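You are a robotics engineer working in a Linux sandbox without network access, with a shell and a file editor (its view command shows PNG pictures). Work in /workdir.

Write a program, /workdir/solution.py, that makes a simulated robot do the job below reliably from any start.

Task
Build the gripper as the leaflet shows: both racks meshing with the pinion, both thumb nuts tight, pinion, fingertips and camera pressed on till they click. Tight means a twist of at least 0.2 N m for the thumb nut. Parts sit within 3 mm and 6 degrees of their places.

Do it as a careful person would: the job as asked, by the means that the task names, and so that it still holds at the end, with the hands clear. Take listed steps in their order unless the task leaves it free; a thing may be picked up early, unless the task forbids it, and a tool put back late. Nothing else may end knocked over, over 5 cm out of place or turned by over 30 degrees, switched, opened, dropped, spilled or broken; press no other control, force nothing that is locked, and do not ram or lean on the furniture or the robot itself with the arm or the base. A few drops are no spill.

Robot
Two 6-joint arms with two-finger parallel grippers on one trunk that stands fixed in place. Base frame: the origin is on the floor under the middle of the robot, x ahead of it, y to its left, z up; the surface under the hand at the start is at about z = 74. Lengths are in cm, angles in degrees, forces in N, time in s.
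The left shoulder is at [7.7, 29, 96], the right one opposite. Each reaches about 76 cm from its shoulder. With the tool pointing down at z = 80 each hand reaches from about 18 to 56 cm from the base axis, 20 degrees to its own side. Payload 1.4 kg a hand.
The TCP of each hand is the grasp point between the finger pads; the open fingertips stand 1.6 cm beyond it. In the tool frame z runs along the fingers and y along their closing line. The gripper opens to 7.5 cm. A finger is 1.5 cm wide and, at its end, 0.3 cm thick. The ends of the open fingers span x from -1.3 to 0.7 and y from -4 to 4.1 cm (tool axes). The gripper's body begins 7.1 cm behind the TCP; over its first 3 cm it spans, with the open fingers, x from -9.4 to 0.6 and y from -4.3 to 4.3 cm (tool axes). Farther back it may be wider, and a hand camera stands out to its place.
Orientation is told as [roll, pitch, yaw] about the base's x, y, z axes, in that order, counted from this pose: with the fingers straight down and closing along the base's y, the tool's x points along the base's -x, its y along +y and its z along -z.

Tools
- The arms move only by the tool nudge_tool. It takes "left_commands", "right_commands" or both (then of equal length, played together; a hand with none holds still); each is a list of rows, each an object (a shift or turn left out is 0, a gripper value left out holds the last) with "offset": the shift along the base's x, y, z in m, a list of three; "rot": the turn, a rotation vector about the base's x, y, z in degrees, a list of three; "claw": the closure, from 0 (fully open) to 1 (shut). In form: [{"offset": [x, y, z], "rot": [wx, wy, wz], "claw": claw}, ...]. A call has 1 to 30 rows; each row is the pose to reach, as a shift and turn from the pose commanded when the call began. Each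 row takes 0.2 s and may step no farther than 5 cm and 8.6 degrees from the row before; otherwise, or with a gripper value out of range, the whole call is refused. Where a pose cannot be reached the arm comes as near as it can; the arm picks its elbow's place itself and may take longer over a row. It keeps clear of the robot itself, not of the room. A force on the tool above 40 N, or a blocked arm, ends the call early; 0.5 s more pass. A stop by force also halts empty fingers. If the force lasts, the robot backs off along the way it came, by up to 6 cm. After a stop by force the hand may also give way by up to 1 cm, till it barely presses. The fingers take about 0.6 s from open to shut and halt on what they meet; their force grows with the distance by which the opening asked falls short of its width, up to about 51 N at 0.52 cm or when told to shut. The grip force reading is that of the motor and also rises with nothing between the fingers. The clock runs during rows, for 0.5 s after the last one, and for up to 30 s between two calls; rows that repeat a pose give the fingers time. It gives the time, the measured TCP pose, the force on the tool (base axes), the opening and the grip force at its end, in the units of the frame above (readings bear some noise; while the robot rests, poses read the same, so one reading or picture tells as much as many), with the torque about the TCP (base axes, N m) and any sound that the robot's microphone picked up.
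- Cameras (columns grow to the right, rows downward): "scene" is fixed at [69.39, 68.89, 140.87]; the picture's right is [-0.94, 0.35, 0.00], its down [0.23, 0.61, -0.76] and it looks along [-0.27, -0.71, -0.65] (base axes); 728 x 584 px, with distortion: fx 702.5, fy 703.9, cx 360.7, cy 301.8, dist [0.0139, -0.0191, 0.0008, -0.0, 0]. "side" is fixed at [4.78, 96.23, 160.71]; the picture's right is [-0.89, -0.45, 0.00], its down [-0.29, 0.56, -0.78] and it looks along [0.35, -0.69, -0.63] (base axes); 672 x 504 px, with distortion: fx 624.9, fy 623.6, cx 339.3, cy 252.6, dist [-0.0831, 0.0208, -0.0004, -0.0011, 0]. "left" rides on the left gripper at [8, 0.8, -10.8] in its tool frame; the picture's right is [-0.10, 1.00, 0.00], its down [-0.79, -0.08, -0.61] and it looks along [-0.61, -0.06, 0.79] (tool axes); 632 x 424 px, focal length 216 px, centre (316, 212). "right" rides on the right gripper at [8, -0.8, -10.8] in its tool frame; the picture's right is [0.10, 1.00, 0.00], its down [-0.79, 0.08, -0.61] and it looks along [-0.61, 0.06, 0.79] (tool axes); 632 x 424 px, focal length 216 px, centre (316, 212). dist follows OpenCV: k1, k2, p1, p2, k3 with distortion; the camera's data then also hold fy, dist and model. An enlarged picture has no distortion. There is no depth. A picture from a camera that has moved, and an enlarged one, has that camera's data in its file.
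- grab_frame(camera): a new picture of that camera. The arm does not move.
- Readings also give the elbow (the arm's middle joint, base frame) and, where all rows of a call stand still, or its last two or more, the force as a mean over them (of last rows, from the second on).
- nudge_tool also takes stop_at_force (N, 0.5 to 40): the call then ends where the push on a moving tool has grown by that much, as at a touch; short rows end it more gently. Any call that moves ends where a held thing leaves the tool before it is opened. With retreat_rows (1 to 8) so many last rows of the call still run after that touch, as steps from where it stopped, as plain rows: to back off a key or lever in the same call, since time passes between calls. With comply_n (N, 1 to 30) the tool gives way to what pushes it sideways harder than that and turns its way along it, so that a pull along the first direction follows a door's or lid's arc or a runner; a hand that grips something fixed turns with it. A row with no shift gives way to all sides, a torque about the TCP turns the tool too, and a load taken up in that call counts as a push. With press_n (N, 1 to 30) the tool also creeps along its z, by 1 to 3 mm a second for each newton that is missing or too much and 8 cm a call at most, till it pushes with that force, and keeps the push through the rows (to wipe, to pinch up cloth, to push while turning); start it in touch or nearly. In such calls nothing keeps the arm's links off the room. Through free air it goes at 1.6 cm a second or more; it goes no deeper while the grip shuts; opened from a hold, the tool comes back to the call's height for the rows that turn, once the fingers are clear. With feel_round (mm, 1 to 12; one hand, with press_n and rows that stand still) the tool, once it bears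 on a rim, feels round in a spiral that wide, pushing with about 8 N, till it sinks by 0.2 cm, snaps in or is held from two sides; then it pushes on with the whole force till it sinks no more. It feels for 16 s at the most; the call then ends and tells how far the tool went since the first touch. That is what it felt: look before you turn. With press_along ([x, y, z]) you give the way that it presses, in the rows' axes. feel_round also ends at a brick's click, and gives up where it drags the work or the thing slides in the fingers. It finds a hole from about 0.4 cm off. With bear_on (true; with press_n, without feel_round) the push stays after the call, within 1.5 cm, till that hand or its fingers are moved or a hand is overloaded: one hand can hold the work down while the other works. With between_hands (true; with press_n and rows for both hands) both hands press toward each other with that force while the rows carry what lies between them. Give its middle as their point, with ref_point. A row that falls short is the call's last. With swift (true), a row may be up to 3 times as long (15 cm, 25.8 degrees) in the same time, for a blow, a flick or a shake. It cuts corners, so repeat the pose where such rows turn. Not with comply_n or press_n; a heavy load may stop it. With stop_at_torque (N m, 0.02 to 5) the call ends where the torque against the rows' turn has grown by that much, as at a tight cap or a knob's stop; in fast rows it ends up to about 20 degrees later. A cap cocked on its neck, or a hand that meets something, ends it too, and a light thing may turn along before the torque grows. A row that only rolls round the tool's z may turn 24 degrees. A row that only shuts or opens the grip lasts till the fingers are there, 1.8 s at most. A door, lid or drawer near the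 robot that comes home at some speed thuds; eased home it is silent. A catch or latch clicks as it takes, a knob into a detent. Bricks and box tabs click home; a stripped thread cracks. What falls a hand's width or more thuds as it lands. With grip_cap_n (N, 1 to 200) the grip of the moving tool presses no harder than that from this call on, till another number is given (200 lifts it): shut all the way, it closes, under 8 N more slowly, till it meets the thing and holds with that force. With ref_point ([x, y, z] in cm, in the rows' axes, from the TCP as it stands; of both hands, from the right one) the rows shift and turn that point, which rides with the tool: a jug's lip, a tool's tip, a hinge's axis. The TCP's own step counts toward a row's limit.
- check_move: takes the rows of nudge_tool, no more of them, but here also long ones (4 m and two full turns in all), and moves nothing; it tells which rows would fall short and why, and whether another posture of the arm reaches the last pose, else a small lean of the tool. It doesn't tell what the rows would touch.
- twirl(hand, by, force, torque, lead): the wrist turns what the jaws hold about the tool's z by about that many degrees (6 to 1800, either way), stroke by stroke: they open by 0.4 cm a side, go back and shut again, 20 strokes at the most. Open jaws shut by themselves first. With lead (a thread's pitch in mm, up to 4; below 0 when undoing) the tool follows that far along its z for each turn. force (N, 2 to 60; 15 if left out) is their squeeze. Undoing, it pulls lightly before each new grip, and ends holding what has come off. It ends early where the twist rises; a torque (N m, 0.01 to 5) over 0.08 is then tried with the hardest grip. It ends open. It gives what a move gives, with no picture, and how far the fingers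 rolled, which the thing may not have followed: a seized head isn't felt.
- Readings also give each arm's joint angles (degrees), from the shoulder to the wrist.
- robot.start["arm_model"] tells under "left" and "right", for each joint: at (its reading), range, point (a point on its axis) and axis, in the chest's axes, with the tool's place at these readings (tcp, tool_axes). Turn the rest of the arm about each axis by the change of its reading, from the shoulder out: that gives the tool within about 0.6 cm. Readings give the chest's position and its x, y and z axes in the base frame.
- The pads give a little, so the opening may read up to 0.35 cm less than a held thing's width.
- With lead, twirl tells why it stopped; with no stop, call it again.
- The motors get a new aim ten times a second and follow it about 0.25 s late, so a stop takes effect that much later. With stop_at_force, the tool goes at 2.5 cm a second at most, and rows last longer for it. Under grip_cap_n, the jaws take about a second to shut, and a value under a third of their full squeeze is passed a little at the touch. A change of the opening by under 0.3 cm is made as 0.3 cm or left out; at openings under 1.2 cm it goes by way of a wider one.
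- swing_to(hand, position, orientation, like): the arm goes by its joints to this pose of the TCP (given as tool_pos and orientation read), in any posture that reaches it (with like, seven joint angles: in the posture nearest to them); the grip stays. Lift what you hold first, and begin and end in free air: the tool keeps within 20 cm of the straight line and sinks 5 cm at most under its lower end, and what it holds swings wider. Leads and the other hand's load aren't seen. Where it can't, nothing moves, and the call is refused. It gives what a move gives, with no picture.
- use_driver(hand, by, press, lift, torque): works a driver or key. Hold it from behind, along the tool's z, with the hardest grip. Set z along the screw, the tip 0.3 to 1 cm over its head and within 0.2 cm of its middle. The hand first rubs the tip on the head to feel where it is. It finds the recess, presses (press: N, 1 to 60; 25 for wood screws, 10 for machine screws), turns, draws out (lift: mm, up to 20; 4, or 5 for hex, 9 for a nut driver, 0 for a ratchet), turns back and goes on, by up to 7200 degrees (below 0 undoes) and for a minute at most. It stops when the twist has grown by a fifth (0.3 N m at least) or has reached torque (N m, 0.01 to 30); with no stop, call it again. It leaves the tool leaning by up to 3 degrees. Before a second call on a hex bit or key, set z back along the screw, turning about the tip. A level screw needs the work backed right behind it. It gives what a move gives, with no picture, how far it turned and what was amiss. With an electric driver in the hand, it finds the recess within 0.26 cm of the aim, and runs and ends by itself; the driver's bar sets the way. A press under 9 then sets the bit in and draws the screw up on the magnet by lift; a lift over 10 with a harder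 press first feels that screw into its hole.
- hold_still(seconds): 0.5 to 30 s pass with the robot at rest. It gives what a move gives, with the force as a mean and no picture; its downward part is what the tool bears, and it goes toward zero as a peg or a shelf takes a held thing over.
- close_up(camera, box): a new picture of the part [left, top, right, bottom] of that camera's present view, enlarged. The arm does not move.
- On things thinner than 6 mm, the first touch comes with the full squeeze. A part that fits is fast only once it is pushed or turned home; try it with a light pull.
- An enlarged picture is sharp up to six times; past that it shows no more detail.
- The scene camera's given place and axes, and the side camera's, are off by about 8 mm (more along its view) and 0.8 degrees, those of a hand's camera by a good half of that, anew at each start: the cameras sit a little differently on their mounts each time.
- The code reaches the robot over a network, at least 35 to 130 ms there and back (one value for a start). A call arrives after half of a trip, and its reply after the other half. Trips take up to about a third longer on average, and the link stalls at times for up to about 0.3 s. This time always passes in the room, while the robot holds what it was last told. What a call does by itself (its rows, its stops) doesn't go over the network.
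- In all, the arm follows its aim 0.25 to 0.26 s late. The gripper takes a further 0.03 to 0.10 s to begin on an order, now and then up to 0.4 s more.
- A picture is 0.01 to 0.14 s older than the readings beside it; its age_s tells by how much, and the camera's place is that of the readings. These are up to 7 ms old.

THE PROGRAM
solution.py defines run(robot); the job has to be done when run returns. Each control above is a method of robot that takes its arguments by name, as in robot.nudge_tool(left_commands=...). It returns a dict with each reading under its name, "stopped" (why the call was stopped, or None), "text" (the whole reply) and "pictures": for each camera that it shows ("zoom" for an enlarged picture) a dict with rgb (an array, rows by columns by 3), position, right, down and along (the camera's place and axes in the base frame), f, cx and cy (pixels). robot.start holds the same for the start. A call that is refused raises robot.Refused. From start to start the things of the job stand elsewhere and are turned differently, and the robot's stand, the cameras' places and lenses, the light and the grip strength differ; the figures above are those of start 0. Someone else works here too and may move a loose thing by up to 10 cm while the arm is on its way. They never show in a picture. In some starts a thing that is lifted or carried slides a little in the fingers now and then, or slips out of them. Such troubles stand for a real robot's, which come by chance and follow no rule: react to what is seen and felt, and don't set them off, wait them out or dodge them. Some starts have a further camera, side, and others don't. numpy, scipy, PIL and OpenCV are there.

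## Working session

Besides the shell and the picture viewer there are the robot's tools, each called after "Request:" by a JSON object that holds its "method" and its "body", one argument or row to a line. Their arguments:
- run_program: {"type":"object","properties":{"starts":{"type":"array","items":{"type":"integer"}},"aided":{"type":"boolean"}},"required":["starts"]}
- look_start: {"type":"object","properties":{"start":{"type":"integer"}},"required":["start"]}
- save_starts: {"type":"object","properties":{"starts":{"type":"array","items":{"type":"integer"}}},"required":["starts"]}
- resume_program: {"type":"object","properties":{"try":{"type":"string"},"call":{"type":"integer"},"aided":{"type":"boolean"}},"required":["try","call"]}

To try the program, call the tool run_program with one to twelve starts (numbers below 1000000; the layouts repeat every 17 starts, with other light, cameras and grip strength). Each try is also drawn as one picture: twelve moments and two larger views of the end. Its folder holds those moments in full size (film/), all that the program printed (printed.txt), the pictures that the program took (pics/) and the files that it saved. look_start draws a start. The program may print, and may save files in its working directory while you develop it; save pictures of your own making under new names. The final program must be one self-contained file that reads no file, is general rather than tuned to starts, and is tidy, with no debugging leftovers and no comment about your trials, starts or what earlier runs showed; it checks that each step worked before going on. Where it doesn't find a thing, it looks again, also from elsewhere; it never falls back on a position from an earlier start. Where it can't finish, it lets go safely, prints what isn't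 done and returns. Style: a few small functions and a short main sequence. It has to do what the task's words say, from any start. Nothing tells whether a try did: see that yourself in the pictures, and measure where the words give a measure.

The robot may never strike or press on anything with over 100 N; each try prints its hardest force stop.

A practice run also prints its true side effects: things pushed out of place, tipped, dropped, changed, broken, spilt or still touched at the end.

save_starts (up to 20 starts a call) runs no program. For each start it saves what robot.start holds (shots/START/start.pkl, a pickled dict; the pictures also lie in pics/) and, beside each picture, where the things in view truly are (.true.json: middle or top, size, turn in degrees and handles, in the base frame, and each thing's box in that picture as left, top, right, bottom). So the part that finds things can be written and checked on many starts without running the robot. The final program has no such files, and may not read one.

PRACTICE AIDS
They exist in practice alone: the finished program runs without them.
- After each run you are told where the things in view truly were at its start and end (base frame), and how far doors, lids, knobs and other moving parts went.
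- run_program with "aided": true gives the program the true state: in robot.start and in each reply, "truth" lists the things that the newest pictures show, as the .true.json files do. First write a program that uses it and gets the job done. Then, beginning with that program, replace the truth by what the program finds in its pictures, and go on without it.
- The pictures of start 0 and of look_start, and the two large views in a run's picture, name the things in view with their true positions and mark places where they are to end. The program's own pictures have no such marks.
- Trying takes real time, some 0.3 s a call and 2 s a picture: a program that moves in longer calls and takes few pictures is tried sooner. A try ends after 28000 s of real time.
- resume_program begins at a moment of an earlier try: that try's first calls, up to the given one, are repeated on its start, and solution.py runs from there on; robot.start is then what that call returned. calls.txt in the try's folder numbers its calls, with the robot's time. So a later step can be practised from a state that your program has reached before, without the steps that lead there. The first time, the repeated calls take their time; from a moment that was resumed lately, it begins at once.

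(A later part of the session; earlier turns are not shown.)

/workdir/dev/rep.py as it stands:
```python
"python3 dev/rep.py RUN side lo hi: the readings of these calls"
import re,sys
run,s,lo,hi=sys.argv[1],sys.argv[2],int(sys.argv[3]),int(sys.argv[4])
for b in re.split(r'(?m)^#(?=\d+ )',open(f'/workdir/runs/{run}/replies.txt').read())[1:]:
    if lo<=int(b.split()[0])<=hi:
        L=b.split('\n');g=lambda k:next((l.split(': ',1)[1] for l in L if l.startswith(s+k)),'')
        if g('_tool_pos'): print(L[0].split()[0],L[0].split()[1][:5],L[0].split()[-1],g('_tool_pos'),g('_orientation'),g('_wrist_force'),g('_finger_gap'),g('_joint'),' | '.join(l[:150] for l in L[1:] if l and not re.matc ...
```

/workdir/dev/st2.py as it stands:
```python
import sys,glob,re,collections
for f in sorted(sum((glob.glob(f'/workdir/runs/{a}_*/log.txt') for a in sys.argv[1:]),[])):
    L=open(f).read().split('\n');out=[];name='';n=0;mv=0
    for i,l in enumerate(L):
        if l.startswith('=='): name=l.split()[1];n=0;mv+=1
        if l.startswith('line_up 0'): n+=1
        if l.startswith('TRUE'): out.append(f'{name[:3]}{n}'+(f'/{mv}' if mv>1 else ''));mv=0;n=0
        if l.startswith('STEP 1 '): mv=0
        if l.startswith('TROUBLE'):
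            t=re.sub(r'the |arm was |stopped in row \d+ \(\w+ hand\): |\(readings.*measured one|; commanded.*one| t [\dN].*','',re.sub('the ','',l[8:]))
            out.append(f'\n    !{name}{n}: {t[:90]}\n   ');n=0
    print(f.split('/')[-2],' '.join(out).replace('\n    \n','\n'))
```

Request:
{"method": "run_program", "body": {
  "starts": [102,103,104,105,106,107,108,109,110,111,112,113]
}}

```text
start 102: the program ran to its end; ended at 2208 s after 1526 calls; force stops 0; side effects: none; picture: runs/048_start102/film.png
truly, at the start (base frame, cm): gripper body middle [48.7, 13.7, 77.8], turned -6.0 degrees; servo middle [28.4, 26.9, 76.2], turned 175.0 degrees; ball bearing middle [43.9, 23.8, 75.5], turned -61.0 degrees; cover plate middle [42.3, -5.3, 75.7], turned 12.0 degrees; gear rack middle [62.2, 8.8, 76.4], turned 173.0 degrees; black spacer middle [62.6, 23.7, 75.1], turned 83.0 degrees; gripper finger middle [44.4, -17.9, 77.0], turned 67.0 degrees; gear rack middle [38.5, 37.7, 76.4], turned 85.0 degrees; black spacer middle [48.1, 28.9, 75.1], turned -94.0 degrees; gripper finger middle [56.6, -5.5, 77.0], turned 88.0 degrees; brass pinion middle [32.0, 0.2, 74.9], turned -159.0 degrees; thumb nut middle [34.0, 10.2, 74.6], turned -147.0 degrees; rubber fingertip middle [37.3, -14.3, 74.7], turned -119.0 degrees; thumb nut middle [63.0, -6.6, 74.6], turned 66.0 degrees; rubber fingertip middle [47.9, -31.1, 74.7], turned -46.0 degrees; wrist camera middle [38.3, 20.7, 74.8], turned 76.0 degrees
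truly, at the end (base frame, cm): gripper body middle [37.5, -24.1, 77.8], turned -17.0 degrees; servo middle [38.7, -23.5, 76.7], turned -17.0 degrees; ball bearing middle [37.8, -23.2, 79.7], turned -79.0 degrees; cover plate middle [37.8, -23.3, 79.8], turned -17.0 degrees; gear rack middle [37.6, -25.0, 79.1], turned 163.0 degrees; black spacer middle [42.7, -24.8, 78.3], turned -85.0 degrees; gripper finger middle [39.5, -24.7, 83.2], turned 164.0 degrees; gear rack middle [37.9, -21.5, 79.1], turned -17.0 degrees; black spacer middle [32.8, -21.7, 78.3], turned -176.0 degrees; gripper finger middle [35.9, -21.8, 83.2], turned -18.0 degrees; brass pinion middle [37.8, -23.2, 79.3], turned 163.0 degrees; thumb nut middle [32.9, -21.7, 80.8], turned -45.0 degrees; rubber fingertip middle [39.7, -23.9, 85.4], turned 164.0 degrees; thumb nut middle [42.8, -24.8, 80.8], turned 95.0 degrees; rubber fingertip middle [35.6, -22.7, 85.4], turned 162.0 degrees; wrist camera middle [36.6, -27.0, 77.4], turned 164.0 degrees
built 15 calls 1526 t 2207.9

start 103: the program ran to its end; ended at 2226 s after 1562 calls; force stops 0; side effects: none; picture: runs/048_start103/film.png
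truly, at the start (base frame, cm): gripper body middle [42.8, 17.0, 77.8], turned -23.0 degrees; servo middle [57.6, 26.5, 76.2], turned -172.0 degrees; ball bearing middle [39.0, 35.4, 75.5], turned -63.0 degrees; cover plate middle [44.3, 2.2, 75.7], turned 10.0 degrees; gear rack middle [52.0, 33.5, 76.4], turned -144.0 degrees; black spacer middle [31.4, 4.0, 75.1], turned -82.0 degrees; gripper finger middle [50.6, -13.6, 77.0], turned -89.0 degrees; gear rack middle [27.7, 25.5, 76.4], turned -65.0 degrees; black spacer middle [53.9, 45.4, 75.1], turned -179.0 degrees; gripper finger middle [56.6, 11.3, 77.0], turned -57.0 degrees; brass pinion middle [49.5, 42.4, 74.9], turned -126.0 degrees; thumb nut middle [51.6, -8.5, 74.6], turned 66.0 degrees; rubber fingertip middle [40.1, -6.1, 74.7], turned -31.0 degrees; thumb nut middle [32.1, 18.8, 74.6], turned 87.0 degrees; rubber fingertip middle [62.5, -4.7, 74.7], turned -56.0 degrees; wrist camera middle [58.5, 35.1, 74.8], turned 56.0 degrees
truly, at the end (base frame, cm): gripper body middle [41.9, 18.9, 77.8], turned -35.0 degrees; servo middle [43.3, 19.1, 76.7], turned -35.0 degrees; ball bearing middle [42.4, 19.7, 79.7], turned -96.0 degrees; cover plate middle [42.4, 19.7, 79.8], turned -34.0 degrees; gear rack middle [43.1, 21.4, 79.1], turned -34.0 degrees; black spacer middle [46.7, 16.8, 78.3], turned 20.0 degrees; gripper finger middle [41.0, 21.7, 83.2], turned -35.0 degrees; gear rack middle [41.7, 18.1, 79.1], turned 145.0 degrees; black spacer middle [38.2, 22.7, 78.3], turned -60.0 degrees; gripper finger middle [43.7, 17.8, 83.2], turned 145.0 degrees; brass pinion middle [42.4, 19.7, 79.3], turned -80.0 degrees; thumb nut middle [38.2, 22.6, 80.8], turned 56.0 degrees; rubber fingertip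 middle [44.2, 18.5, 85.4], turned -35.0 degrees; thumb nut middle [46.8, 16.7, 80.8], turned 164.0 degrees; rubber fingertip middle [40.6, 21.0, 85.4], turned -34.0 degrees; wrist camera middle [40.2, 16.4, 77.4], turned 146.0 degrees
built 15 calls 1562 t 2225.6

start 104: the program ran to its end; ended at 2164 s after 1586 calls; force stops 0; side effects: none; picture: runs/048_start104/film.png
truly, at the start (base frame, cm): gripper body middle [42.4, 6.4, 77.8], turned 95.0 degrees; servo middle [19.2, 18.3, 76.2], turned -134.0 degrees; ball bearing middle [31.4, 20.1, 75.5], turned -87.0 degrees; cover plate middle [37.6, -13.4, 75.7], turned 21.0 degrees; gear rack middle [37.7, 26.6, 76.4], turned -72.0 degrees; black spacer middle [22.4, -8.3, 75.1], turned -41.0 degrees; gripper finger middle [28.2, 4.6, 77.0], turned -169.0 degrees; gear rack middle [27.2, 15.8, 76.4], turned -179.0 degrees; black spacer middle [44.2, 32.2, 75.1], turned -70.0 degrees; gripper finger middle [35.1, -30.2, 77.0], turned 83.0 degrees; brass pinion middle [37.1, 16.9, 74.9], turned 140.0 degrees; thumb nut middle [22.5, 8.3, 74.6], turned 122.0 degrees; rubber fingertip middle [51.4, -12.7, 74.7], turned -119.0 degrees; thumb nut middle [28.3, -1.3, 74.6], turned -4.0 degrees; rubber fingertip middle [17.6, -4.4, 74.7], turned -50.0 degrees; wrist camera middle [50.6, -4.8, 74.8], turned -73.0 degrees
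truly, at the end (base frame, cm): gripper body middle [38.3, 6.6, 77.8], turned -119.0 degrees; servo middle [38.6, 5.2, 76.7], turned -119.0 degrees; ball bearing middle [39.1, 6.1, 79.7], turned 152.0 degrees; cover plate middle [39.1, 6.1, 79.8], turned 61.0 degrees; gear rack middle [40.7, 5.7, 79.1], turned -118.0 degrees; black spacer middle [36.7, 1.6, 78.3], turned -158.0 degrees; gripper finger middle [37.2, 4.7, 83.2], turned 62.0 degrees; gear rack middle [37.4, 6.6, 79.1], turned 61.0 degrees; black spacer middle [41.6, 10.7, 78.3], turned -7.0 degrees; gripper finger middle [40.8, 7.7, 83.2], turned -119.0 degrees; brass pinion middle [39.1, 6.1, 79.3], turned 16.0 degrees; thumb nut middle [41.6, 10.7, 80.8], turned -114.0 degrees; rubber fingertip middle [38.0, 4.3, 85.4], turned -118.0 degrees; thumb nut middle [36.6, 1.6, 80.8], turned -24.0 degrees; rubber fingertip middle [40.0, 8.1, 85.4], turned -118.0 degrees; wrist camera middle [35.6, 8.0, 77.4], turned 61.0 degrees
built 15 calls 1586 t 2163.7

start 105: the program ran to its end; ended at 2268 s after 1543 calls; force stops 0; side effects: none; picture: runs/048_start105/film.png
truly, at the start (base frame, cm): gripper body middle [29.1, -3.1, 77.8], turned -94.0 degrees; servo middle [23.4, 22.1, 76.2], turned -11.0 degrees; ball bearing middle [37.3, 13.3, 75.5], turned -68.0 degrees; cover plate middle [42.1, -6.7, 75.7], turned 34.0 degrees; gear rack middle [42.4, 21.3, 76.4], turned -175.0 degrees; black spacer middle [56.1, 12.2, 75.1], turned 57.0 degrees; gripper finger middle [56.9, -6.6, 77.0], turned -38.0 degrees; gear rack middle [46.6, 4.9, 76.4], turned -59.0 degrees; black spacer middle [39.8, 7.1, 75.1], turned -128.0 degrees; gripper finger middle [23.3, -21.5, 77.0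], turned -14.0 degrees; brass pinion middle [21.3, 4.4, 74.9], turned -50.0 degrees; thumb nut middle [35.4, -23.9, 74.6], turned -3.0 degrees; rubber fingertip middle [55.6, -21.0, 74.7], turned -36.0 degrees; thumb nut middle [22.5, 14.2, 74.6], turned -106.0 degrees; rubber fingertip middle [35.6, -16.3, 74.7], turned -98.0 degrees; wrist camera middle [35.2, 18.9, 74.8], turned 2.0 degrees
truly, at the end (base frame, cm): gripper body middle [35.1, 30.0, 77.8], turned -180.0 degrees; servo middle [34.0, 29.0, 76.7], turned -180.0 degrees; ball bearing middle [35.0, 29.1, 79.7], turned -171.0 degrees; cover plate middle [35.1, 29.1, 79.8], turned 0.0 degrees; gear rack middle [34.5, 30.8, 79.1], turned 0.0 degrees; black spacer middle [40.2, 29.1, 78.3], turned 55.0 degrees; gripper finger middle [32.7, 30.0, 83.2], turned -1.0 degrees; gear rack middle [35.4, 27.3, 79.1], turned -180.0 degrees; black spacer middle [29.8, 29.1, 78.3], turned 127.0 degrees; gripper finger middle [37.1, 28.2, 83.2], turned -180.0 degrees; brass pinion middle [35.0, 29.1, 79.3], turned 0.0 degrees; thumb nut middle [40.3, 29.1, 80.8], turned -29.0 degrees; rubber fingertip middle [37.1, 29.0, 85.4], turned 0.0 degrees; thumb nut middle [29.9, 29.1, 80.8], turned 49.0 degrees; rubber fingertip middle [32.7, 29.1, 85.4], turned 179.0 degrees; wrist camera middle [35.1, 33.0, 77.4], turned 0.0 degrees
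built 15 calls 1543 t 2268.1

start 106: the program ran to its end; ended at 1830 s after 1332 calls; force stops 0; side effects: none; picture: runs/048_start106/film.png
truly, at the start (base frame, cm): gripper body middle [41.0, 16.2, 77.8], turned 5.0 degrees; servo middle [46.1, 36.2, 76.2], turned -102.0 degrees; ball bearing middle [33.6, 28.0, 75.5], turned -115.0 degrees; cover plate middle [48.5, -5.4, 75.7], turned -29.0 degrees; gear rack middle [58.9, 11.3, 76.4], turned -71.0 degrees; black spacer middle [58.6, 18.8, 75.1], turned 150.0 degrees; gripper finger middle [29.0, 20.8, 77.0], turned -106.0 degrees; gear rack middle [45.3, 28.5, 76.4], turned -71.0 degrees; black spacer middle [49.7, 43.8, 75.1], turned 62.0 degrees; gripper finger middle [42.0, -18.9, 77.0], turned 40.0 degrees; brass pinion middle [64.0, 23.8, 74.9], turned 134.0 degrees; thumb nut middle [38.0, 8.4, 74.6], turned -108.0 degrees; rubber fingertip middle [52.7, -15.7, 74.7], turned 125.0 degrees; thumb nut middle [61.3, 0.4, 74.6], turned 75.0 degrees; rubber fingertip middle [64.0, -13.8, 74.7], turned -177.0 degrees; wrist camera middle [34.7, -0.6, 74.8], turned 37.0 degrees
truly, at the end (base frame, cm): gripper body middle [40.5, 17.5, 77.8], turned 2.0 degrees; servo middle [41.4, 18.5, 76.7], turned 2.0 degrees; ball bearing middle [40.4, 18.5, 79.7], turned -115.0 degrees; cover plate middle [40.4, 18.5, 79.8], turned 3.0 degrees; gear rack middle [39.9, 20.2, 79.1], turned 3.0 degrees; black spacer middle [45.6, 18.7, 78.3], turned 124.0 degrees; gripper finger middle [42.5, 17.7, 83.2], turned -176.0 degrees; gear rack middle [40.8, 16.8, 79.1], turned -177.0 degrees; black spacer middle [35.3, 18.3, 78.3], turned -67.0 degrees; gripper finger middle [38.1,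 19.3, 83.2], turned 3.0 degrees; brass pinion middle [40.4, 18.5, 79.3], turned 159.0 degrees; thumb nut middle [45.6, 18.7, 80.8], turned -130.0 degrees; rubber fingertip middle [42.4, 18.6, 85.4], turned -176.0 degrees; thumb nut middle [35.2, 18.3, 80.8], turned -5.0 degrees; rubber fingertip middle [68.4, -11.3, 74.7], turned 141.0 degrees; wrist camera middle [34.7, -0.6, 74.8], turned 37.0 degrees
Not done, since there is no way to bring the tip to its seat: tip, camera
built 13 calls 1332 t 1829.7

start 107: the program ran to its end; ended at 1999 s after 1389 calls; force stops 0; side effects: none; picture: runs/048_start107/film.png
truly, at the start (base frame, cm): gripper body middle [28.7, 16.3, 77.8], turned -86.0 degrees; servo middle [32.6, 47.7, 76.2], turned -83.0 degrees; ball bearing middle [38.1, 27.1, 75.5], turned -87.0 degrees; cover plate middle [56.8, -0.8, 75.7], turned -5.0 degrees; gear rack middle [46.9, 33.5, 76.4], turned 83.0 degrees; black spacer middle [45.8, 10.5, 75.1], turned 36.0 degrees; gripper finger middle [56.9, 9.7, 77.0], turned 92.0 degrees; gear rack middle [45.5, 19.7, 76.4], turned 113.0 degrees; black spacer middle [53.0, 42.5, 75.1], turned -85.0 degrees; gripper finger middle [56.1, -17.1, 77.0], turned -91.0 degrees; brass pinion middle [38.3, 14.6, 74.9], turned -28.0 degrees; thumb nut middle [46.8, -21.6, 74.6], turned 170.0 degrees; rubber fingertip middle [48.3, -14.2, 74.7], turned -67.0 degrees; thumb nut middle [38.5, -4.9, 74.6], turned 93.0 degrees; rubber fingertip middle [45.2, -8.2, 74.7], turned -147.0 degrees; wrist camera middle [63.5, 30.7, 74.8], turned -96.0 degrees
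truly, at the end (base frame, cm): gripper body middle [35.5, 7.2, 77.8], turned 163.0 degrees; servo middle [34.3, 6.6, 76.7], turned 163.0 degrees; ball bearing middle [35.2, 6.3, 79.7], turned 134.0 degrees; cover plate middle [35.2, 6.3, 79.8], turned -17.0 degrees; gear rack middle [35.0, 4.5, 79.1], turned 163.0 degrees; black spacer middle [30.3, 7.8, 78.3], turned -90.0 degrees; gripper finger middle [33.3, 7.9, 83.2], turned -18.0 degrees; gear rack middle [35.3, 8.1, 79.1], turned -17.0 degrees; black spacer middle [40.2, 4.7, 78.3], turned 168.0 degrees; gripper finger middle [37.0, 4.9, 83.2], turned 163.0 degrees; brass pinion middle [35.2, 6.3, 79.3], turned -40.0 degrees; thumb nut middle [40.2, 4.7, 80.8], turned -71.0 degrees; rubber fingertip middle [37.2, 5.7, 85.4], turned -17.0 degrees; thumb nut middle [30.3, 7.8, 80.8], turned -102.0 degrees; rubber fingertip middle [33.1, 7.1, 85.4], turned 163.0 degrees; wrist camera middle [36.4, 10.0, 77.4], turned -17.0 degrees
built 15 calls 1389 t 1999.1

start 108: the program ran to its end; ended at 2345 s after 1598 calls; force stops 0; side effects: none; picture: runs/048_start108/film.png
truly, at the start (base frame, cm): gripper body middle [30.3, 6.5, 77.8], turned -84.0 degrees; servo middle [53.1, 33.3, 76.2], turned 71.0 degrees; ball bearing middle [38.5, 24.9, 75.5], turned -118.0 degrees; cover plate middle [44.7, -6.8, 75.7], turned 13.0 degrees; gear rack middle [47.5, 19.6, 76.4], turned -37.0 degrees; black spacer middle [50.6, 2.4, 75.1], turned 103.0 degrees; gripper finger middle [60.2, -19.5, 77.0], turned 18.0 degrees; gear rack middle [68.9, 34.1, 76.4], turned -20.0 degrees; black spacer middle [36.3, 16.3, 75.1], turned -167.0 degrees; gripper finger middle [60.6, -1.9, 77.0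], turned -30.0 degrees; brass pinion middle [59.9, 17.9, 74.9], turned 100.0 degrees; thumb nut middle [37.4, -17.3, 74.6], turned -134.0 degrees; rubber fingertip middle [27.0, -12.4, 74.7], turned -116.0 degrees; thumb nut middle [64.0, 4.0, 74.6], turned -122.0 degrees; rubber fingertip middle [53.4, 6.5, 74.7], turned 9.0 degrees; wrist camera middle [44.3, 44.6, 74.8], turned 19.0 degrees
truly, at the end (base frame, cm): gripper body middle [37.0, 6.5, 77.8], turned 38.0 degrees; servo middle [37.2, 7.9, 76.7], turned 38.0 degrees; ball bearing middle [36.4, 7.3, 79.7], turned -77.0 degrees; cover plate middle [36.4, 7.3, 79.8], turned 38.0 degrees; gear rack middle [37.7, 6.2, 79.1], turned -141.0 degrees; black spacer middle [32.4, 4.1, 78.3], turned -118.0 degrees; gripper finger middle [34.0, 6.6, 83.2], turned 35.0 degrees; gear rack middle [35.0, 8.4, 79.1], turned 38.0 degrees; black spacer middle [40.5, 10.5, 78.3], turned -128.0 degrees; gripper finger middle [38.6, 8.0, 83.2], turned -141.0 degrees; brass pinion middle [36.4, 7.3, 79.3], turned 150.0 degrees; thumb nut middle [32.3, 4.1, 80.8], turned 161.0 degrees; rubber fingertip middle [34.5, 5.9, 85.4], turned 35.0 degrees; thumb nut middle [40.5, 10.5, 80.8], turned 104.0 degrees; rubber fingertip middle [38.0, 8.7, 85.4], turned 37.0 degrees; wrist camera middle [38.9, 4.2, 77.4], turned 39.0 degrees
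built 15 calls 1598 t 2345.0

start 109: the program ran to its end; ended at 2025 s after 1472 calls; force stops 0; side effects: none; picture: runs/048_start109/film.png
truly, at the start (base frame, cm): gripper body middle [39.0, 20.5, 77.8], turned 119.0 degrees; servo middle [28.2, 40.9, 76.2], turned 92.0 degrees; ball bearing middle [27.2, 31.7, 75.5], turned -65.0 degrees; cover plate middle [36.2, 6.9, 75.7], turned -2.0 degrees; gear rack middle [46.8, 39.0, 76.4], turned 62.0 degrees; black spacer middle [38.6, 45.3, 75.1], turned -174.0 degrees; gripper finger middle [54.9, 15.6, 77.0], turned -87.0 degrees; gear rack middle [56.4, 37.1, 76.4], turned -87.0 degrees; black spacer middle [49.8, 23.1, 75.1], turned -166.0 degrees; gripper finger middle [57.1, -8.0, 77.0], turned -55.0 degrees; brass pinion middle [40.1, 53.4, 74.9], turned 79.0 degrees; thumb nut middle [23.3, 23.2, 74.6], turned -121.0 degrees; rubber fingertip middle [39.9, -11.5, 74.7], turned -160.0 degrees; thumb nut middle [21.5, 18.0, 74.6], turned 17.0 degrees; rubber fingertip middle [31.5, -7.1, 74.7], turned -29.0 degrees; wrist camera middle [46.1, 31.9, 74.8], turned 101.0 degrees
truly, at the end (base frame, cm): gripper body middle [37.0, 18.8, 77.8], turned 179.0 degrees; servo middle [35.9, 17.9, 76.7], turned 179.0 degrees; ball bearing middle [37.0, 17.9, 79.7], turned 136.0 degrees; cover plate middle [37.0, 17.8, 79.8], turned 0.0 degrees; gear rack middle [36.5, 19.6, 79.1], turned -1.0 degrees; black spacer middle [42.2, 17.8, 78.3], turned -175.0 degrees; gripper finger middle [34.7, 18.8, 83.2], turned -1.0 degrees; gear rack middle [37.3, 16.2, 79.1], turned 180.0 degrees; black spacer middle [31.8, 17.9, 78.3], turned 61.0 degrees; gripper finger middle [39.0,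 17.1, 83.2], turned -180.0 degrees; brass pinion middle [36.9, 17.9, 79.3], turned -46.0 degrees; thumb nut middle [31.8, 17.9, 80.8], turned 6.0 degrees; rubber fingertip middle [39.0, 17.9, 85.4], turned 0.0 degrees; thumb nut middle [42.2, 17.8, 80.8], turned -80.0 degrees; rubber fingertip middle [34.6, 18.0, 85.4], turned 179.0 degrees; wrist camera middle [37.0, 21.8, 77.4], turned -2.0 degrees
built 15 calls 1472 t 2025.1

start 110: the program ran to its end; ended at 3035 s after 1535 calls; force stops 0; side effects: grip nut1 on the floor; picture: runs/048_start110/film.png
truly, at the start (base frame, cm): gripper body middle [37.3, 6.3, 77.8], turned 4.0 degrees; servo middle [27.3, 41.9, 76.2], turned -148.0 degrees; ball bearing middle [36.4, 27.1, 75.5], turned -89.0 degrees; cover plate middle [34.9, -5.3, 75.7], turned -28.0 degrees; gear rack middle [44.6, 34.0, 76.4], turned 119.0 degrees; black spacer middle [43.9, 28.3, 75.1], turned 85.0 degrees; gripper finger middle [49.1, 19.6, 77.0], turned 173.0 degrees; gear rack middle [30.6, 17.2, 76.4], turned -115.0 degrees; black spacer middle [59.5, 41.2, 75.1], turned 173.0 degrees; gripper finger middle [31.0, -16.3, 77.0], turned -160.0 degrees; brass pinion middle [44.2, 20.6, 74.9], turned -44.0 degrees; thumb nut middle [49.9, -26.1, 74.6], turned 84.0 degrees; rubber fingertip middle [34.8, -27.2, 74.7], turned -103.0 degrees; thumb nut middle [53.1, -8.0, 74.6], turned 50.0 degrees; rubber fingertip middle [47.8, -13.5, 74.7], turned 111.0 degrees; wrist camera middle [38.6, 17.4, 74.8], turned 110.0 degrees
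truly, at the end (base frame, cm): gripper body middle [37.0, 8.9, 77.8], turned 22.0 degrees; servo middle [37.5, 10.2, 76.7], turned 22.0 degrees; ball bearing middle [36.5, 9.8, 79.7], turned -73.0 degrees; cover plate middle [36.5, 9.8, 79.8], turned 22.0 degrees; gear rack middle [35.5, 11.2, 79.1], turned 22.0 degrees; black spacer middle [41.4, 11.7, 78.3], turned 101.0 degrees; gripper finger middle [49.1, 19.6, 77.0], turned 173.0 degrees; gear rack middle [37.6, 8.3, 79.1], turned -158.0 degrees; black spacer middle [31.8, 7.8, 78.3], turned 138.0 degrees; gripper finger middle [31.0, -16.3, 77.0], turned -160.0 degrees; brass pinion middle [36.6, 9.8, 79.3], turned -23.0 degrees; thumb nut middle [41.4, 11.7, 80.8], turned 18.0 degrees; rubber fingertip middle [34.8, -27.2, 74.7], turned -103.0 degrees; thumb nut middle [-5.7, 111.2, 0.6], turned 105.0 degrees; rubber fingertip middle [47.8, -13.5, 74.7], turned 111.0 degrees; wrist camera middle [38.6, 17.4, 74.8], turned 110.0 degrees
Not done, since the nut is not to be found: nut, finger, finger, tip, tip, camera
built 9 calls 1535 t 3035.4

start 111: the program ran to its end; ended at 2318 s after 1561 calls; force stops 0; side effects: none; picture: runs/048_start111/film.png
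truly, at the start (base frame, cm): gripper body middle [45.5, 14.4, 77.8], turned -66.0 degrees; servo middle [55.7, 9.8, 76.2], turned 82.0 degrees; ball bearing middle [28.3, 25.4, 75.5], turned -97.0 degrees; cover plate middle [50.8, -3.9, 75.7], turned 11.0 degrees; gear rack middle [59.8, 44.0, 76.4], turned -14.0 degrees; black spacer middle [49.9, 40.7, 75.1], turned 94.0 degrees; gripper finger middle [52.8, -12.9, 77.0], turned -50.0 degrees; gear rack middle [34.8, 43.3, 76.4], turned -109.0 degrees; black spacer middle [43.6, 25.1, 75.1], turned 40.0 degrees; gripper finger middle [63.6, 8.4, 77.0], turned 155.0 degrees; brass pinion middle [29.9, 37.5, 74.9], turned 115.0 degrees; thumb nut middle [39.2, -21.8, 74.6], turned 129.0 degrees; rubber fingertip middle [34.2, 29.1, 74.7], turned -159.0 degrees; thumb nut middle [35.7, 22.8, 74.6], turned -27.0 degrees; rubber fingertip middle [32.9, 1.7, 74.7], turned -91.0 degrees; wrist camera middle [49.4, 36.1, 74.8], turned 179.0 degrees
truly, at the end (base frame, cm): gripper body middle [36.7, 11.8, 77.8], turned 173.0 degrees; servo middle [35.5, 11.0, 76.7], turned 173.0 degrees; ball bearing middle [36.5, 10.9, 79.7], turned 94.0 degrees; cover plate middle [36.6, 10.9, 79.8], turned -7.0 degrees; gear rack middle [36.7, 9.1, 79.1], turned 174.0 degrees; black spacer middle [41.7, 10.3, 78.3], turned 84.0 degrees; gripper finger middle [38.5, 9.8, 83.2], turned 175.0 degrees; gear rack middle [36.3, 12.7, 79.1], turned -7.0 degrees; black spacer middle [31.4, 11.5, 78.3], turned -105.0 degrees; gripper finger middle [34.3, 12.1, 83.2], turned -7.0 degrees; brass pinion middle [36.5, 10.9, 79.3], turned 61.0 degrees; thumb nut middle [41.7, 10.3, 80.8], turned 168.0 degrees; rubber fingertip middle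 [38.6, 10.7, 85.4], turned 175.0 degrees; thumb nut middle [31.4, 11.5, 80.8], turned 161.0 degrees; rubber fingertip middle [34.2, 11.2, 85.4], turned 174.0 degrees; wrist camera middle [37.0, 14.8, 77.4], turned -8.0 degrees
built 15 calls 1561 t 2317.6

start 112: the program ran to its end; ended at 2274 s after 1709 calls; force stops 0; side effects: none; picture: runs/048_start112/film.png
truly, at the start (base frame, cm): gripper body middle [32.2, 25.4, 77.8], turned -71.0 degrees; servo middle [50.3, 50.8, 76.2], turned -139.0 degrees; ball bearing middle [22.8, 31.1, 75.5], turned -110.0 degrees; cover plate middle [40.3, 3.6, 75.7], turned 6.0 degrees; gear rack middle [28.6, 49.4, 76.4], turned 83.0 degrees; black spacer middle [24.1, 57.7, 75.1], turned -144.0 degrees; gripper finger middle [57.6, 2.6, 77.0], turned -30.0 degrees; gear rack middle [48.4, 31.2, 76.4], turned 40.0 degrees; black spacer middle [17.6, 16.0, 75.1], turned -112.0 degrees; gripper finger middle [29.5, 4.5, 77.0], turned 173.0 degrees; brass pinion middle [22.4, 11.6, 74.9], turned 79.0 degrees; thumb nut middle [38.7, 14.8, 74.6], turned 175.0 degrees; rubber fingertip middle [20.3, -1.3, 74.7], turned 109.0 degrees; thumb nut middle [55.1, -2.6, 74.6], turned 112.0 degrees; rubber fingertip middle [24.5, -4.1, 74.7], turned -149.0 degrees; wrist camera middle [46.1, 41.3, 74.8], turned 98.0 degrees
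truly, at the end (base frame, cm): gripper body middle [34.4, -7.9, 77.8], turned -166.0 degrees; servo middle [33.7, -9.1, 76.7], turned -166.0 degrees; ball bearing middle [34.6, -8.8, 79.7], turned 8.0 degrees; cover plate middle [34.7, -8.8, 79.8], turned 14.0 degrees; gear rack middle [35.4, -10.4, 79.1], turned -166.0 degrees; black spacer middle [39.7, -7.6, 78.3], turned -177.0 degrees; gripper finger middle [36.9, -9.2, 83.2], turned -166.0 degrees; gear rack middle [33.8, -7.2, 79.1], turned 14.0 degrees; black spacer middle [29.6, -10.1, 78.3], turned -41.0 degrees; gripper finger middle [32.2, -8.6, 83.2], turned 13.0 degrees; brass pinion middle [34.6, -8.8, 79.3], turned -9.0 degrees; thumb nut middle [39.7, -7.6, 80.8], turned 113.0 degrees; rubber fingertip middle [36.7, -8.4, 85.4], turned -167.0 degrees; thumb nut middle [29.6, -10.0, 80.8], turned 97.0 degrees; rubber fingertip middle [32.4, -9.4, 85.4], turned -167.0 degrees; wrist camera middle [33.7, -5.0, 77.4], turned 14.0 degrees
built 15 calls 1709 t 2274.1

start 113: the program ran to its end; ended at 2607 s after 1868 calls; force stops 0; side effects: none; picture: runs/048_start113/film.png
truly, at the start (base frame, cm): gripper body middle [60.9, 4.2, 77.8], turned 1.0 degrees; servo middle [67.4, -5.6, 76.2], turned -29.0 degrees; ball bearing middle [50.0, 13.0, 75.5], turned -61.0 degrees; cover plate middle [52.6, -15.1, 75.7], turned 35.0 degrees; gear rack middle [35.8, 13.9, 76.4], turned 40.0 degrees; black spacer middle [50.0, 17.9, 75.1], turned 148.0 degrees; gripper finger middle [40.7, -35.9, 77.0], turned -144.0 degrees; gear rack middle [52.0, 30.3, 76.4], turned 16.0 degrees; black spacer middle [36.7, 26.6, 75.1], turned 67.0 degrees; gripper finger middle [67.4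, -24.3, 77.0], turned -116.0 degrees; brass pinion middle [45.4, 7.3, 74.9], turned 170.0 degrees; thumb nut middle [62.9, -41.4, 74.6], turned 105.0 degrees; rubber fingertip middle [45.0, -28.4, 74.7], turned -149.0 degrees; thumb nut middle [32.3, -15.3, 74.6], turned 88.0 degrees; rubber fingertip middle [48.3, 2.4, 74.7], turned -108.0 degrees; wrist camera middle [40.4, -9.9, 74.8], turned -3.0 degrees
truly, at the end (base frame, cm): gripper body middle [35.2, -21.2, 77.8], turned -142.0 degrees; servo middle [35.0, -22.6, 76.7], turned -142.0 degrees; ball bearing middle [35.8, -22.0, 79.7], turned 166.0 degrees; cover plate middle [35.8, -21.9, 79.8], turned 37.0 degrees; gear rack middle [34.4, -20.9, 79.1], turned 38.0 degrees; black spacer middle [31.7, -25.1, 78.3], turned 36.0 degrees; gripper finger middle [33.4, -22.6, 83.2], turned 38.0 degrees; gear rack middle [37.1, -23.1, 79.1], turned -142.0 degrees; black spacer middle [39.9, -18.8, 78.3], turned 105.0 degrees; gripper finger middle [38.0, -21.3, 83.2], turned -142.0 degrees; brass pinion middle [35.8, -22.0, 79.3], turned 61.0 degrees; thumb nut middle [39.9, -18.7, 80.8], turned 92.0 degrees; rubber fingertip middle [33.9, -23.3, 85.4], turned -141.0 degrees; thumb nut middle [31.7, -25.1, 80.8], turned -63.0 degrees; rubber fingertip middle [37.4, -20.6, 85.4], turned 38.0 degrees; wrist camera middle [33.4, -18.8, 77.4], turned 36.0 degrees
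built 15 calls 1868 t 2607.4
```

```bash
cd /workdir && python3 dev/st2.py 048; echo; grep -n -A45 "STEP 14" runs/048_start106/log.txt | cut -c1-220
```

```text
048_start102 ser1/2 pin1 bea1/2 rac1/2 rac1/2 spa1/2 spa1/2 cov1 nut1/2 nut1 fin1 fin1/2 tip1/2 tip1/3 cam1/2
048_start103 
    !servo0: left stopped: held thing left tool call 114
    ser1/4 pin1 bea1 rac1 rac1 spa1 spa1 cov1 nut1 nut1/2 fin1/2 fin1/2 tip1/3 tip1/2 
    !camera0: camera is not where it was call 1459
    cam1/3
048_start104 ser2 pin1 bea1 rac1 rac2 spa1 spa1 
    !cover0: right stopped: held thing left tool call 612
    cov1/2 nut1 nut1 fin1 fin1 tip1/3 tip1/3 cam1/2
048_start105 ser1/2 pin1 bea1 rac1 rac1 spa1 spa1 cov1 nut1 nut1/2 fin1/2 fin1/2 tip1/2 tip1/2 cam1/2
048_start106 ser1 pin1 bea1 rac1 rac1/2 spa1 spa1 cov1 nut1 nut1/2 fin1 fin1/2 tip1/3 
    !tip0: tip is not where it was call 1300
    !tip0: there is no way to bring tip to its seat call 1312
    !tip0: there is no way to bring tip to its seat call 1316
    !tip0: there is no way to bring tip to its seat call 1318
    !tip0: there is no way to bring tip to its seat call 1320
    !tip0: there is no way to bring tip to its seat call 1322
    !tip0: there is no way to bring tip to its seat call 1324
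    !tip0: there is no way to bring tip to its seat call 1326
    !tip0: there is no way to bring tip to its seat call 1328
    !tip0: there is no way to bring tip to its seat call 1330
   
048_start107 ser1 pin1 bea1 rac1 rac1 spa1 spa1 cov1 nut1 nut1 fin1/2 fin1 tip1/3 tip1/2 cam1
048_start108 ser1 pin1 bea1 rac1 rac1/2 spa1 spa1 cov1 nut1/2 nut1 fin1/2 fin1 
    !tip0: tip is not where it was call 1304
    tip1/4 tip1/3 cam1/2
048_start109 ser1 pin1 bea1 rac1 rac1 spa1 spa1 cov1 nut1 nut1 fin1 fin1/2 tip1/3 tip1/3 cam1/2
048_start110 ser1/2 pin1 bea1 rac1 rac1 spa1 spa1 cov1 
    !nut0: right stopped: held thing left tool call 562
    nut1/3 
    !nut0: nut is not to be found call 942
    !nut0: nut is not to be found call 1041
    !nut0: nut is not to be found call 1111
    !nut0: nut is not to be found call 1167
    !nut0: nut is not to be found call 1233
    !nut0: nut is not to be found call 1298
    !nut0: nut is not to be found call 1357
    !nut0: nut is not to be found call 1423
    !nut0: nut is not to be found call 1483
    !nut0: nut is not to be found call 1531
   
048_start111 ser1/2 pin1 bea1 rac1/2 rac1/2 spa1 spa1 cov1 nut1 nut1 fin1/2 fin1/2 tip1/3 tip1/2 
    !camera0: camera is not where it was call 1481
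    cam1/2
048_start112 ser1 
    !pinion0: right stopped: out of reach call 222
    pin1/2 bea1 rac1 rac1 spa1 spa1 cov1 nut1 nut1 fin1 fin1/2 tip1/3 tip2/3 cam1/3
048_start113 ser1/2 pin2 bea1/2 rac1 rac1/2 spa1/2 spa1/2 cov1 nut1 nut1 fin1 fin1/2 tip1/3 tip1/2 cam1/2

697:STEP 14 call 1297 t 1744.0 cpu 131
698-== tip right 3 w 2.5 at [ 65. -13.  75.] lean 40 40
699-pick 0.12 -0.78 [43.0 11.8 -1.0 -0.0 0.0 0.8]
700-TROUBLE the tip is not where it was call 1300 t 1756.5
701-identify [ 69.  -11.1  74.8] 3.12 [('tip', 5.3), ('tip', 5.3)]
702-identify [ 69.  -11.1  74.5] 3.12 [('tip', 5.5), ('tip', 5.5)]
703-TROUBLE there is no way to bring the tip to its seat call 1312 t 1781.8
704-TROUBLE there is no way to bring the tip to its seat call 1316 t 1794.6
705-TROUBLE there is no way to bring the tip to its seat call 1318 t 1798.7
706-TROUBLE there is no way to bring the tip to its seat call 1320 t 1802.9
707-TROUBLE there is no way to bring the tip to its seat call 1322 t 1807.1
708-TROUBLE there is no way to bring the tip to its seat call 1324 t 1811.3
709-TROUBLE there is no way to bring the tip to its seat call 1326 t 1815.7
710-TROUBLE there is no way to bring the tip to its seat call 1328 t 1820.3
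711-TROUBLE there is no way to bring the tip to its seat call 1330 t 1824.9
```

```bash
cd /workdir && grep -n -A60 "STEP 10" runs/048_start110/log.txt | cut -c1-220
```

```text
500:STEP 10 call 942 t 1457.4 cpu 107
501-TROUBLE the nut is not to be found call 942 t 1457.4
502-identify [19.9  3.9 74.8] 9 [('nut', 0.2), ('nut', 0.1)]
503-identify [19.9  3.9 74.8] 9 [('nut', 0.2), ('nut', 0.2)]
504-identify [70.6 32.9 74.8] 7.44 [('nut', 0.1), ('nut', 0.1)]
505-identify [70.6 32.9 74.8] 7.44 []
506-identify [22.4 63.4 74.8] 9 [('nut', 0.0), ('nut', 0.0)]
507-identify [22.4 63.4 74.8] 9 []
508-identify [37.6 67.1 74.8] 2.21 []
509-identify [37.6 67.1 74.8] 2.21 []
510-identify [69.  66.5 74.8] 5.58 [('nut', 0.0), ('nut', 0.0)]
511-identify [69.  66.5 74.8] 5.58 [('nut', 0.0), ('nut', 0.0)]
512-identify [33.  12.2 74.8] 2.53 []
513-identify [33.  12.2 74.8] 2.53 []
514-identify [51.4 17.5 74.8] 3.26 [('nut', 0.1), ('nut', 0.1)]
515-identify [51.4 17.5 74.8] 3.26 []
516-identify [ 70.7 -21.3  74.8] 2.8 [('nut', 0.1), ('nut', 0.0)]
517-identify [ 70.7 -21.3  74.8] 2.8 []
518-identify [ 68.4 -35.   74.8] 5.5 [('nut', 0.0), ('nut', 0.0)]
519-identify [ 68.4 -35.   74.8] 5.5 []
520-identify [29.9 -2.5 74.8] 2.67 [('nut', 0.2), ('nut', 0.0)]
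521-identify [29.9 -2.5 74.8] 2.67 [('nut', 0.6), ('nut', 0.6)]
522-identify [30.   6.  74.8] 2.0 []
523-identify [30.   6.  74.8] 2.0 [('nut', 0.1), ('nut', 0.1)]
524-identify [20.2 29.7 74.8] 1.87 [('nut', 0.4), ('nut', 0.1)]
525-identify [20.2 29.7 74.8] 1.87 [('nut', 0.2), ('nut', 0.2)]
526-identify [ 43.5 -47.   74.8] 2.0 []
527-identify [ 43.5 -47.   74.8] 2.0 []
528-TROUBLE the nut is not to be found call 1041 t 1721.1
529-identify [19.8  2.9 74.8] 9 [('nut', 0.2), ('nut', 0.2)]
530-identify [19.8  2.9 74.8] 9 [('nut', 0.2), ('nut', 0.1)]
531-identify [70.6 33.  74.8] 7.8 [('nut', 0.2), ('nut', 0.2)]
532-identify [70.6 33.  74.8] 7.8 []
533-identify [22.5 63.8 74.8] 9 [('nut', 0.1), ('nut', 0.1)]
534-identify [22.5 63.8 74.8] 9 []
535-identify [69.2 66.5 74.8] 5.26 []
536-identify [69.2 66.5 74.8] 5.26 []
537-identify [38.8 14.2 74.8] 2.29 []
538-identify [38.8 14.2 74.8] 2.29 [('nut', 0.0)]
539-identify [72.1 30.1 74.8] 2.14 [('nut', -0.0), ('nut', -0.0)]
540-identify [72.1 30.1 74.8] 2.14 [('nut', 0.4), ('nut', 0.4)]
541-identify [ 69.2 -34.9  74.8] 7.61 []
542-identify [ 69.2 -34.9  74.8] 7.61 []
543-identify [ 19.5 -18.2  74.8] 2.44 []
544-identify [ 19.5 -18.2  74.8] 2.44 []
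545-TROUBLE the nut is not to be found call 1111 t 1902.6
546-identify [39.3 14.4 74.8] 2.43 []
547-identify [39.3 14.4 74.8] 2.43 []
548-identify [ 72.3 -31.2  74.8] 1.87 []
549-identify [ 72.3 -31.2  74.8] 1.87 []
550-identify [ 68.4 -36.6  74.8] 6.41 []
551-identify [ 68.4 -36.6  74.8] 6.41 []
552-identify [ 19.3 -17.8  74.8] 2.49 []
553-identify [ 19.3 -17.8  74.8] 2.49 []
554-identify [ 28.8 -16.9  74.8] 2.6 []
555-identify [ 28.8 -16.9  74.8] 2.6 []
556-identify [72.5 36.  74.8] 2.0 []
557-identify [72.5 36.  74.8] 2.0 []
558-TROUBLE the nut is not to be found call 1167 t 2049.4
559-identify [40.4  5.2 74.8] 2.34 [('nut', 0.1), ('nut', 0.1)]
560-identify [40.4  5.2 74.8] 2.34 [('nut', 0.1), ('nut', 0.1)]
```

```bash
cd /workdir && grep -n -A32 "STEP 9" runs/048_start110/log.txt | cut -c1-220; python3 dev/rep.py 048_start110 right 552 566 2>&1 | cut -c1-250; grep -n -A22 "^#562 " runs/048_start110/replies.txt | cut -c1-300
```

```text
399:STEP 9 call 550 t 764.7 cpu 81
400-== nut right 2 w 2.5 at [53. -9. 75.] lean 1 0
401-pick 0.58 5.53 [0.3 -1.0 -0.9 -0.2 0.1 -0.0]
402-pick 0.57 4.91 [-0.2 -0.1 -0.1 -0.3 0.2 -0.0]
403-settled [1.1 1.2 -1.1 -0.1 0.0 0.1]
404-held 0 0.59 0.59 [0.0 -0.2 0.4 -0.9 0.8 -0.0] gap -0.18
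405-#561 stopped: stopped in row 16 (right hand): the held thing left the tool; the commanded pose is now the measured one heard: thud
406-TROUBLE the right arm was stopped: stopped in row 16 (right hand): the held thing left the tool; the commanded pose is now the measured one call 562 t 790.8
407-identify [58.2 19.  74.8] 2.25 [('nut', 1.0), ('nut', 0.9)]
408-identify [58.2 19.  74.8] 2.25 []
409-identify [ 68.3 -31.8  74.8] 5.21 [('nut', 0.0)]
410-identify [ 68.3 -31.8  74.8] 5.21 []
411-identify [70.4 30.5 74.8] 4.0 []
412-identify [70.4 30.5 74.8] 4.0 []
413-identify [ 47.9 -47.1  74.8] 2.35 []
414-identify [ 47.9 -47.1  74.8] 2.35 []
415-identify [ 46.2 -46.9  74.8] 4.24 []
416-identify [ 46.2 -46.9  74.8] 4.24 []
417-identify [32.8 10.8 74.8] 2.29 [('nut', 0.4), ('nut', 0.3)]
418-identify [32.8 10.8 74.8] 2.29 []
419-identify [39.2 12.8 74.8] 2.77 [('nut', 0.2), ('nut', 0.2)]
420-identify [39.2 12.8 74.8] 2.77 [('nut', 0.0), ('nut', 0.0)]
421-identify [ 68.5 -36.7  74.8] 6.34 [('nut', 0.0), ('nut', 0.0)]
422-identify [ 68.5 -36.7  74.8] 6.34 [('nut', 0.2), ('nut', 0.2)]
423-identify [ 19.1 -17.8  74.8] 2.31 [('nut', 0.2), ('nut', 0.1)]
424-identify [ 19.1 -17.8  74.8] 2.31 []
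425-identify [ 28.8 -16.7  74.8] 1.87 []
426-identify [ 28.8 -16.7  74.8] 1.87 [('nut', 0.0), ('nut', 0.0)]
427-identify [20.5 23.  74.8] 2.62 [('nut', 0.4), ('nut', 0.4)]
428-identify [20.5 23.  74.8] 2.62 [('nut', -0.0), ('nut', -0.0)]
429-identify [ 72.1 -21.7  74.8] 2.58 []
430-identify [ 72.1 -21.7  74.8] 2.58 [('nut', 0.1), ('nut', 0.1)]
431-== nut right 2 w 2.5 at [ 49. -28.  75.] lean -9 -10
552 nudge rows=7 [43.97, -9.94, 92.46] [-1.4, -47.2, 63.2] [-1.3, 0.3, -0.1] 7.49 [19.8, 11.8, 0.0, 113.2, 16.0, 60.8, -32.3] 
553 nudge rows=20 [53.04, -7.08, 80.35] [-3.8, -0.6, 125.2] [6.1, 2.6, 0.7] 4.29 [30.5, 62.1, 0.0, 50.8, 63.5, 89.0, -94.7] 
555 nudge rows=7 [52.9, -7.27, 77.74] [-2.5, -0.4, 125.5] [6.1, 4.6, -1.2] 4.29 [30.5, 64.8, 0.0, 51.4, 61.3, 89.4, -95.0] 
557 nudge rows=6 [53.01, -7.23, 76.54] [-2.5, -0.2, 125.5] [-2.2, -1.0, 0.3] 4.29 [30.5, 66.3, 0.0, 51.4, 59.9, 89.6, -95.0] 
558 nudge rows=2 [53.04, -7.25, 76.54] [-2.5, -0.2, 125.5] [6.8, 3.9, -0.7] 2.32 [30.5, 66.3, 0.0, 51.3, 59.9, 89.6, -95.0] 
559 nudge rows=6 [52.89, -7.27, 79.33] [-2.6, -0.2, 125.6] [7.9, 5.0, 0.0] 2.32 [30.6, 63.5, 0.0, 50.4, 63.5, 89.6, -95.0] 
561 nudge rows=22 [29.07, 2.37, 85.81] [-1.6, -4.0, 72.2] [-0.5, -0.1, -0.8] 0.0 [56.4, 37.1, 0.0, 82.7, 55.9, 90.4, -15.7] heard: thud | stopped in row 16 (right hand): the held thing left the tool; the commanded pose is now the measured one
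562 swing rows=0 [29.07, 2.38, 85.8] [-1.6, -4.0, 72.2] [1.1, 1.8, 0.3] 0.0 [56.4, 37.1, 0.0, 82.7, 55.9, 90.4, -15.7] 
563 nudge rows=1 [29.07, 2.38, 85.8] [-1.6, -4.0, 72.2] [0.5, 0.0, 0.3] 0.0 [56.4, 37.1, 0.0, 82.7, 55.9, 90.4, -15.7] 
564 nudge rows=1 [29.06, 2.38, 85.8] [-1.6, -4.0, 72.2] [0.8, 0.4, 0.5] 0.0 [56.4, 37.1, 0.0, 82.7, 55.9, 90.4, -15.7] 
565 nudge rows=2 [29.07, 2.37, 85.79] [-1.5, -4.0, 72.1] [0.8, -0.6, -0.6] 3.31 [56.4, 37.1, 0.0, 82.7, 55.9, 90.4, -15.7] 
566 nudge rows=7 [29.04, 2.14, 89.38] [-1.8, -4.8, 72.1] [-0.6, -1.0, -0.9] 3.31 [56.3, 33.9, 0.0, 79.5, 61.5, 90.4, -15.8] 
6816:#562 swing_to {'hand': 'right', 'position': [29.07, 2.37, 85.81], 'orientation': [-1.6000000000000023, -4.000000000000005, 72.20000000000002], 'like': [56.422020541816636, 37.094710121290476, 0.0, 82.7267277459431, 55.917778248563415, 90.42434254082123, -15.720861038740571]} rows=0
6817-t: 790.8
6818-left_tool_pos: [19.01, 53.24, 97.71]
6819-left_orientation: [0.5, -8.2, 63.4]
6820-left_wrist_force: [0.5, 0.1, 0.2]
6821-left_torque: [-0.03, -0.01, 0.0]
6822-left_finger_gap: 7.49
6823-left_grip_force: 0.1
6824-left_joint angles: [-60.6, 0.7, 0.0, 103.7, 67.4, 90.9, 2.8]
6825-left_elbow: [7.11, 32.0, 122.42]
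6826-right_tool_pos: [29.07, 2.38, 85.8]
6827-right_orientation: [-1.6, -4.0, 72.2]
6828-right_wrist_force: [1.1, 1.8, 0.3]
6829-right_torque: [0.0, 0.01, 0.02]
6830-right_finger_gap: 0.0
6831-right_grip_force: 45.3
6832-right_joint angles: [56.4, 37.1, 0.0, 82.7, 55.9, 90.4, -15.7]
6833-right_elbow: [15.91, -15.01, 117.0]
6834-chest position: [-0.01, -0.0, 96.0]
6835-chest axes: [[1.0, 0.0, 0.0], [0.0, 1.0, 0.0], [0.0, 0.0, 1.0]]
6836-#563 nudge_tool {} rows=1
6837-t: 791.5
6838-left_tool_pos: [19.0, 53.23, 97.7]
```

```bash
cd /workdir && grep -n "== tip\|identify.*tip" runs/048_start106/log.txt | cut -c1-200; grep -n "== tip\|TROUBLE\|pick 0\.[0-3]" runs/048_start108/log.txt | cut -c1-200;  grep -n -B3 -A3 "TROUBLE" runs/048_start103/log.txt runs/048_start111/log.txt runs/048_start112/log.txt | cut -c1-200
```

```text
18:identify [ 53.  -15.4  74.8] 3.11 [('tip', 5.9), ('tip', 5.9)]
19:identify [ 63.5 -11.4  74.8] 2.54 [('tip', 6.4), ('tip', 6.4)]
25:identify [34.  19.  74.8] 2.0 [('tip', 0.8), ('tip', 0.8)]
643:== tip right 3 w 2.28 at [ 53. -15.  75.] lean 10 10
650:== tip left 2 w 2.28 at [ 35. -29.  75.] lean 50 -40
657:== tip left 1 w 2.28 at [43. 36. 75.] lean 0 0
698:== tip right 3 w 2.5 at [ 65. -13.  75.] lean 40 40
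701:identify [ 69.  -11.1  74.8] 3.12 [('tip', 5.3), ('tip', 5.3)]
702:identify [ 69.  -11.1  74.5] 3.12 [('tip', 5.5), ('tip', 5.5)]
653:== tip left 3 w 2.28 at [53.  7. 75.] lean -10 -10
654:pick 0.0 -2.15 [-7.1 15.1 6.5 0.0 -0.0 0.0]
655:TROUBLE the tip is not where it was call 1304 t 1843.9
657:== tip left 3 w 2.28 at [56. 15. 75.] lean -10 -10
664:== tip left 2 w 2.28 at [33. 36. 75.] lean 50 -40
671:== tip left 1 w 2.28 at [33. 36. 75.] lean 0 -1
712:== tip right 3 w 2.28 at [ 27. -12.  75.] lean -9 -10
719:== tip left 2 w 2.28 at [ 35. -28.  75.] lean 50 -40
726:== tip left 1 w 2.28 at [33. 36. 75.] lean 0 -1
runs/048_start103/log.txt-47-other way 8.18 9.9
runs/048_start103/log.txt-48-settled [0.9 -0.0 -0.3 -0.3 -0.1 -0.1]
runs/048_start103/log.txt-49-#113 stopped: stopped in row 6 (left hand): the held thing left the tool; the commanded pose is now the measured one heard: None
runs/048_start103/log.txt:50:TROUBLE the left arm was stopped: stopped in row 6 (left hand): the held thing left the tool; the commanded pose is now the measured one call 114 t 255.8
runs/048_start103/log.txt-51-identify [33.1 -3.2 74.8] 4.43 [('servo', 8.5), ('servo', 8.5)]
runs/048_start103/log.txt-52-identify [33.2 -3.6 75. ] 4.43 [('servo', 7.9), ('servo', 7.8)]
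runs/048_start103/log.txt-53-identify [33.2 -3.1 74.6] 4.43 [('servo', 8.3), ('servo', 7.9)]
--
runs/048_start103/log.txt-770-STEP 15 call 1455 t 2053.3 cpu 139
runs/048_start103/log.txt-771-== camera left 2 w 2.2 at [57. 36. 75.] lean 19 20
runs/048_start103/log.txt-772-pick 0.09 -2.33 [-0.7 -18.7 4.1 0.0 0.0 -0.9]
runs/048_start103/log.txt:773:TROUBLE the camera is not where it was call 1459 t 2069.1
runs/048_start103/log.txt-774-identify [57.4 30.9 74.8] 3.27 [('camera', 4.8), ('camera', 4.8)]
runs/048_start103/log.txt-775-== camera left 2 w 2.2 at [58. 31. 75.] lean 19 20
runs/048_start103/log.txt-776-pick 0.63 7.06 [-1.6 1.1 -4.1 -0.2 -0.0 -0.1]
--
runs/048_start111/log.txt-771-STEP 15 call 1477 t 2182.0 cpu 141
runs/048_start111/log.txt-772-== camera left 2 w 2.2 at [49. 37. 75.] lean 0 0
runs/048_start111/log.txt-773-pick 0.01 -2.83 [5.7 -9.8 15.6 0.0 0.0 0.9]
runs/048_start111/log.txt:774:TROUBLE the camera is not where it was call 1481 t 2199.2
runs/048_start111/log.txt-775-identify [45.3 32.  74.8] 3.18 [('camera', 6.5), ('camera', 6.5)]
runs/048_start111/log.txt-776-== camera left 1 w 2.2 at [45. 32. 75.] lean 50 -40
runs/048_start111/log.txt-777-pick 0.53 4.19 [-0.4 0.2 -2.8 0.6 0.4 0.1]
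--
runs/048_start112/log.txt-101-TRUE call 218 t 368.1
runs/048_start112/log.txt-102-STEP 2 call 218 t 368.1 cpu 45
runs/048_start112/log.txt-103-== pinion right 1 w 2.7 at [23. 11. 75.] lean 0 0
runs/048_start112/log.txt:104:TROUBLE the right arm was stopped: out of reach call 222 t 385.2
runs/048_start112/log.txt-105-== pinion left 1 w 2.7 at [23. 11. 75.] lean 0 0
runs/048_start112/log.txt-106-pick 0.78 7.77 [-0.9 -3.0 -2.0 0.2 -0.0 -0.0]
runs/048_start112/log.txt-107-pick 0.78 7.54 [-0.9 -1.0 -0.6 0.1 -0.0 -0.1]
```

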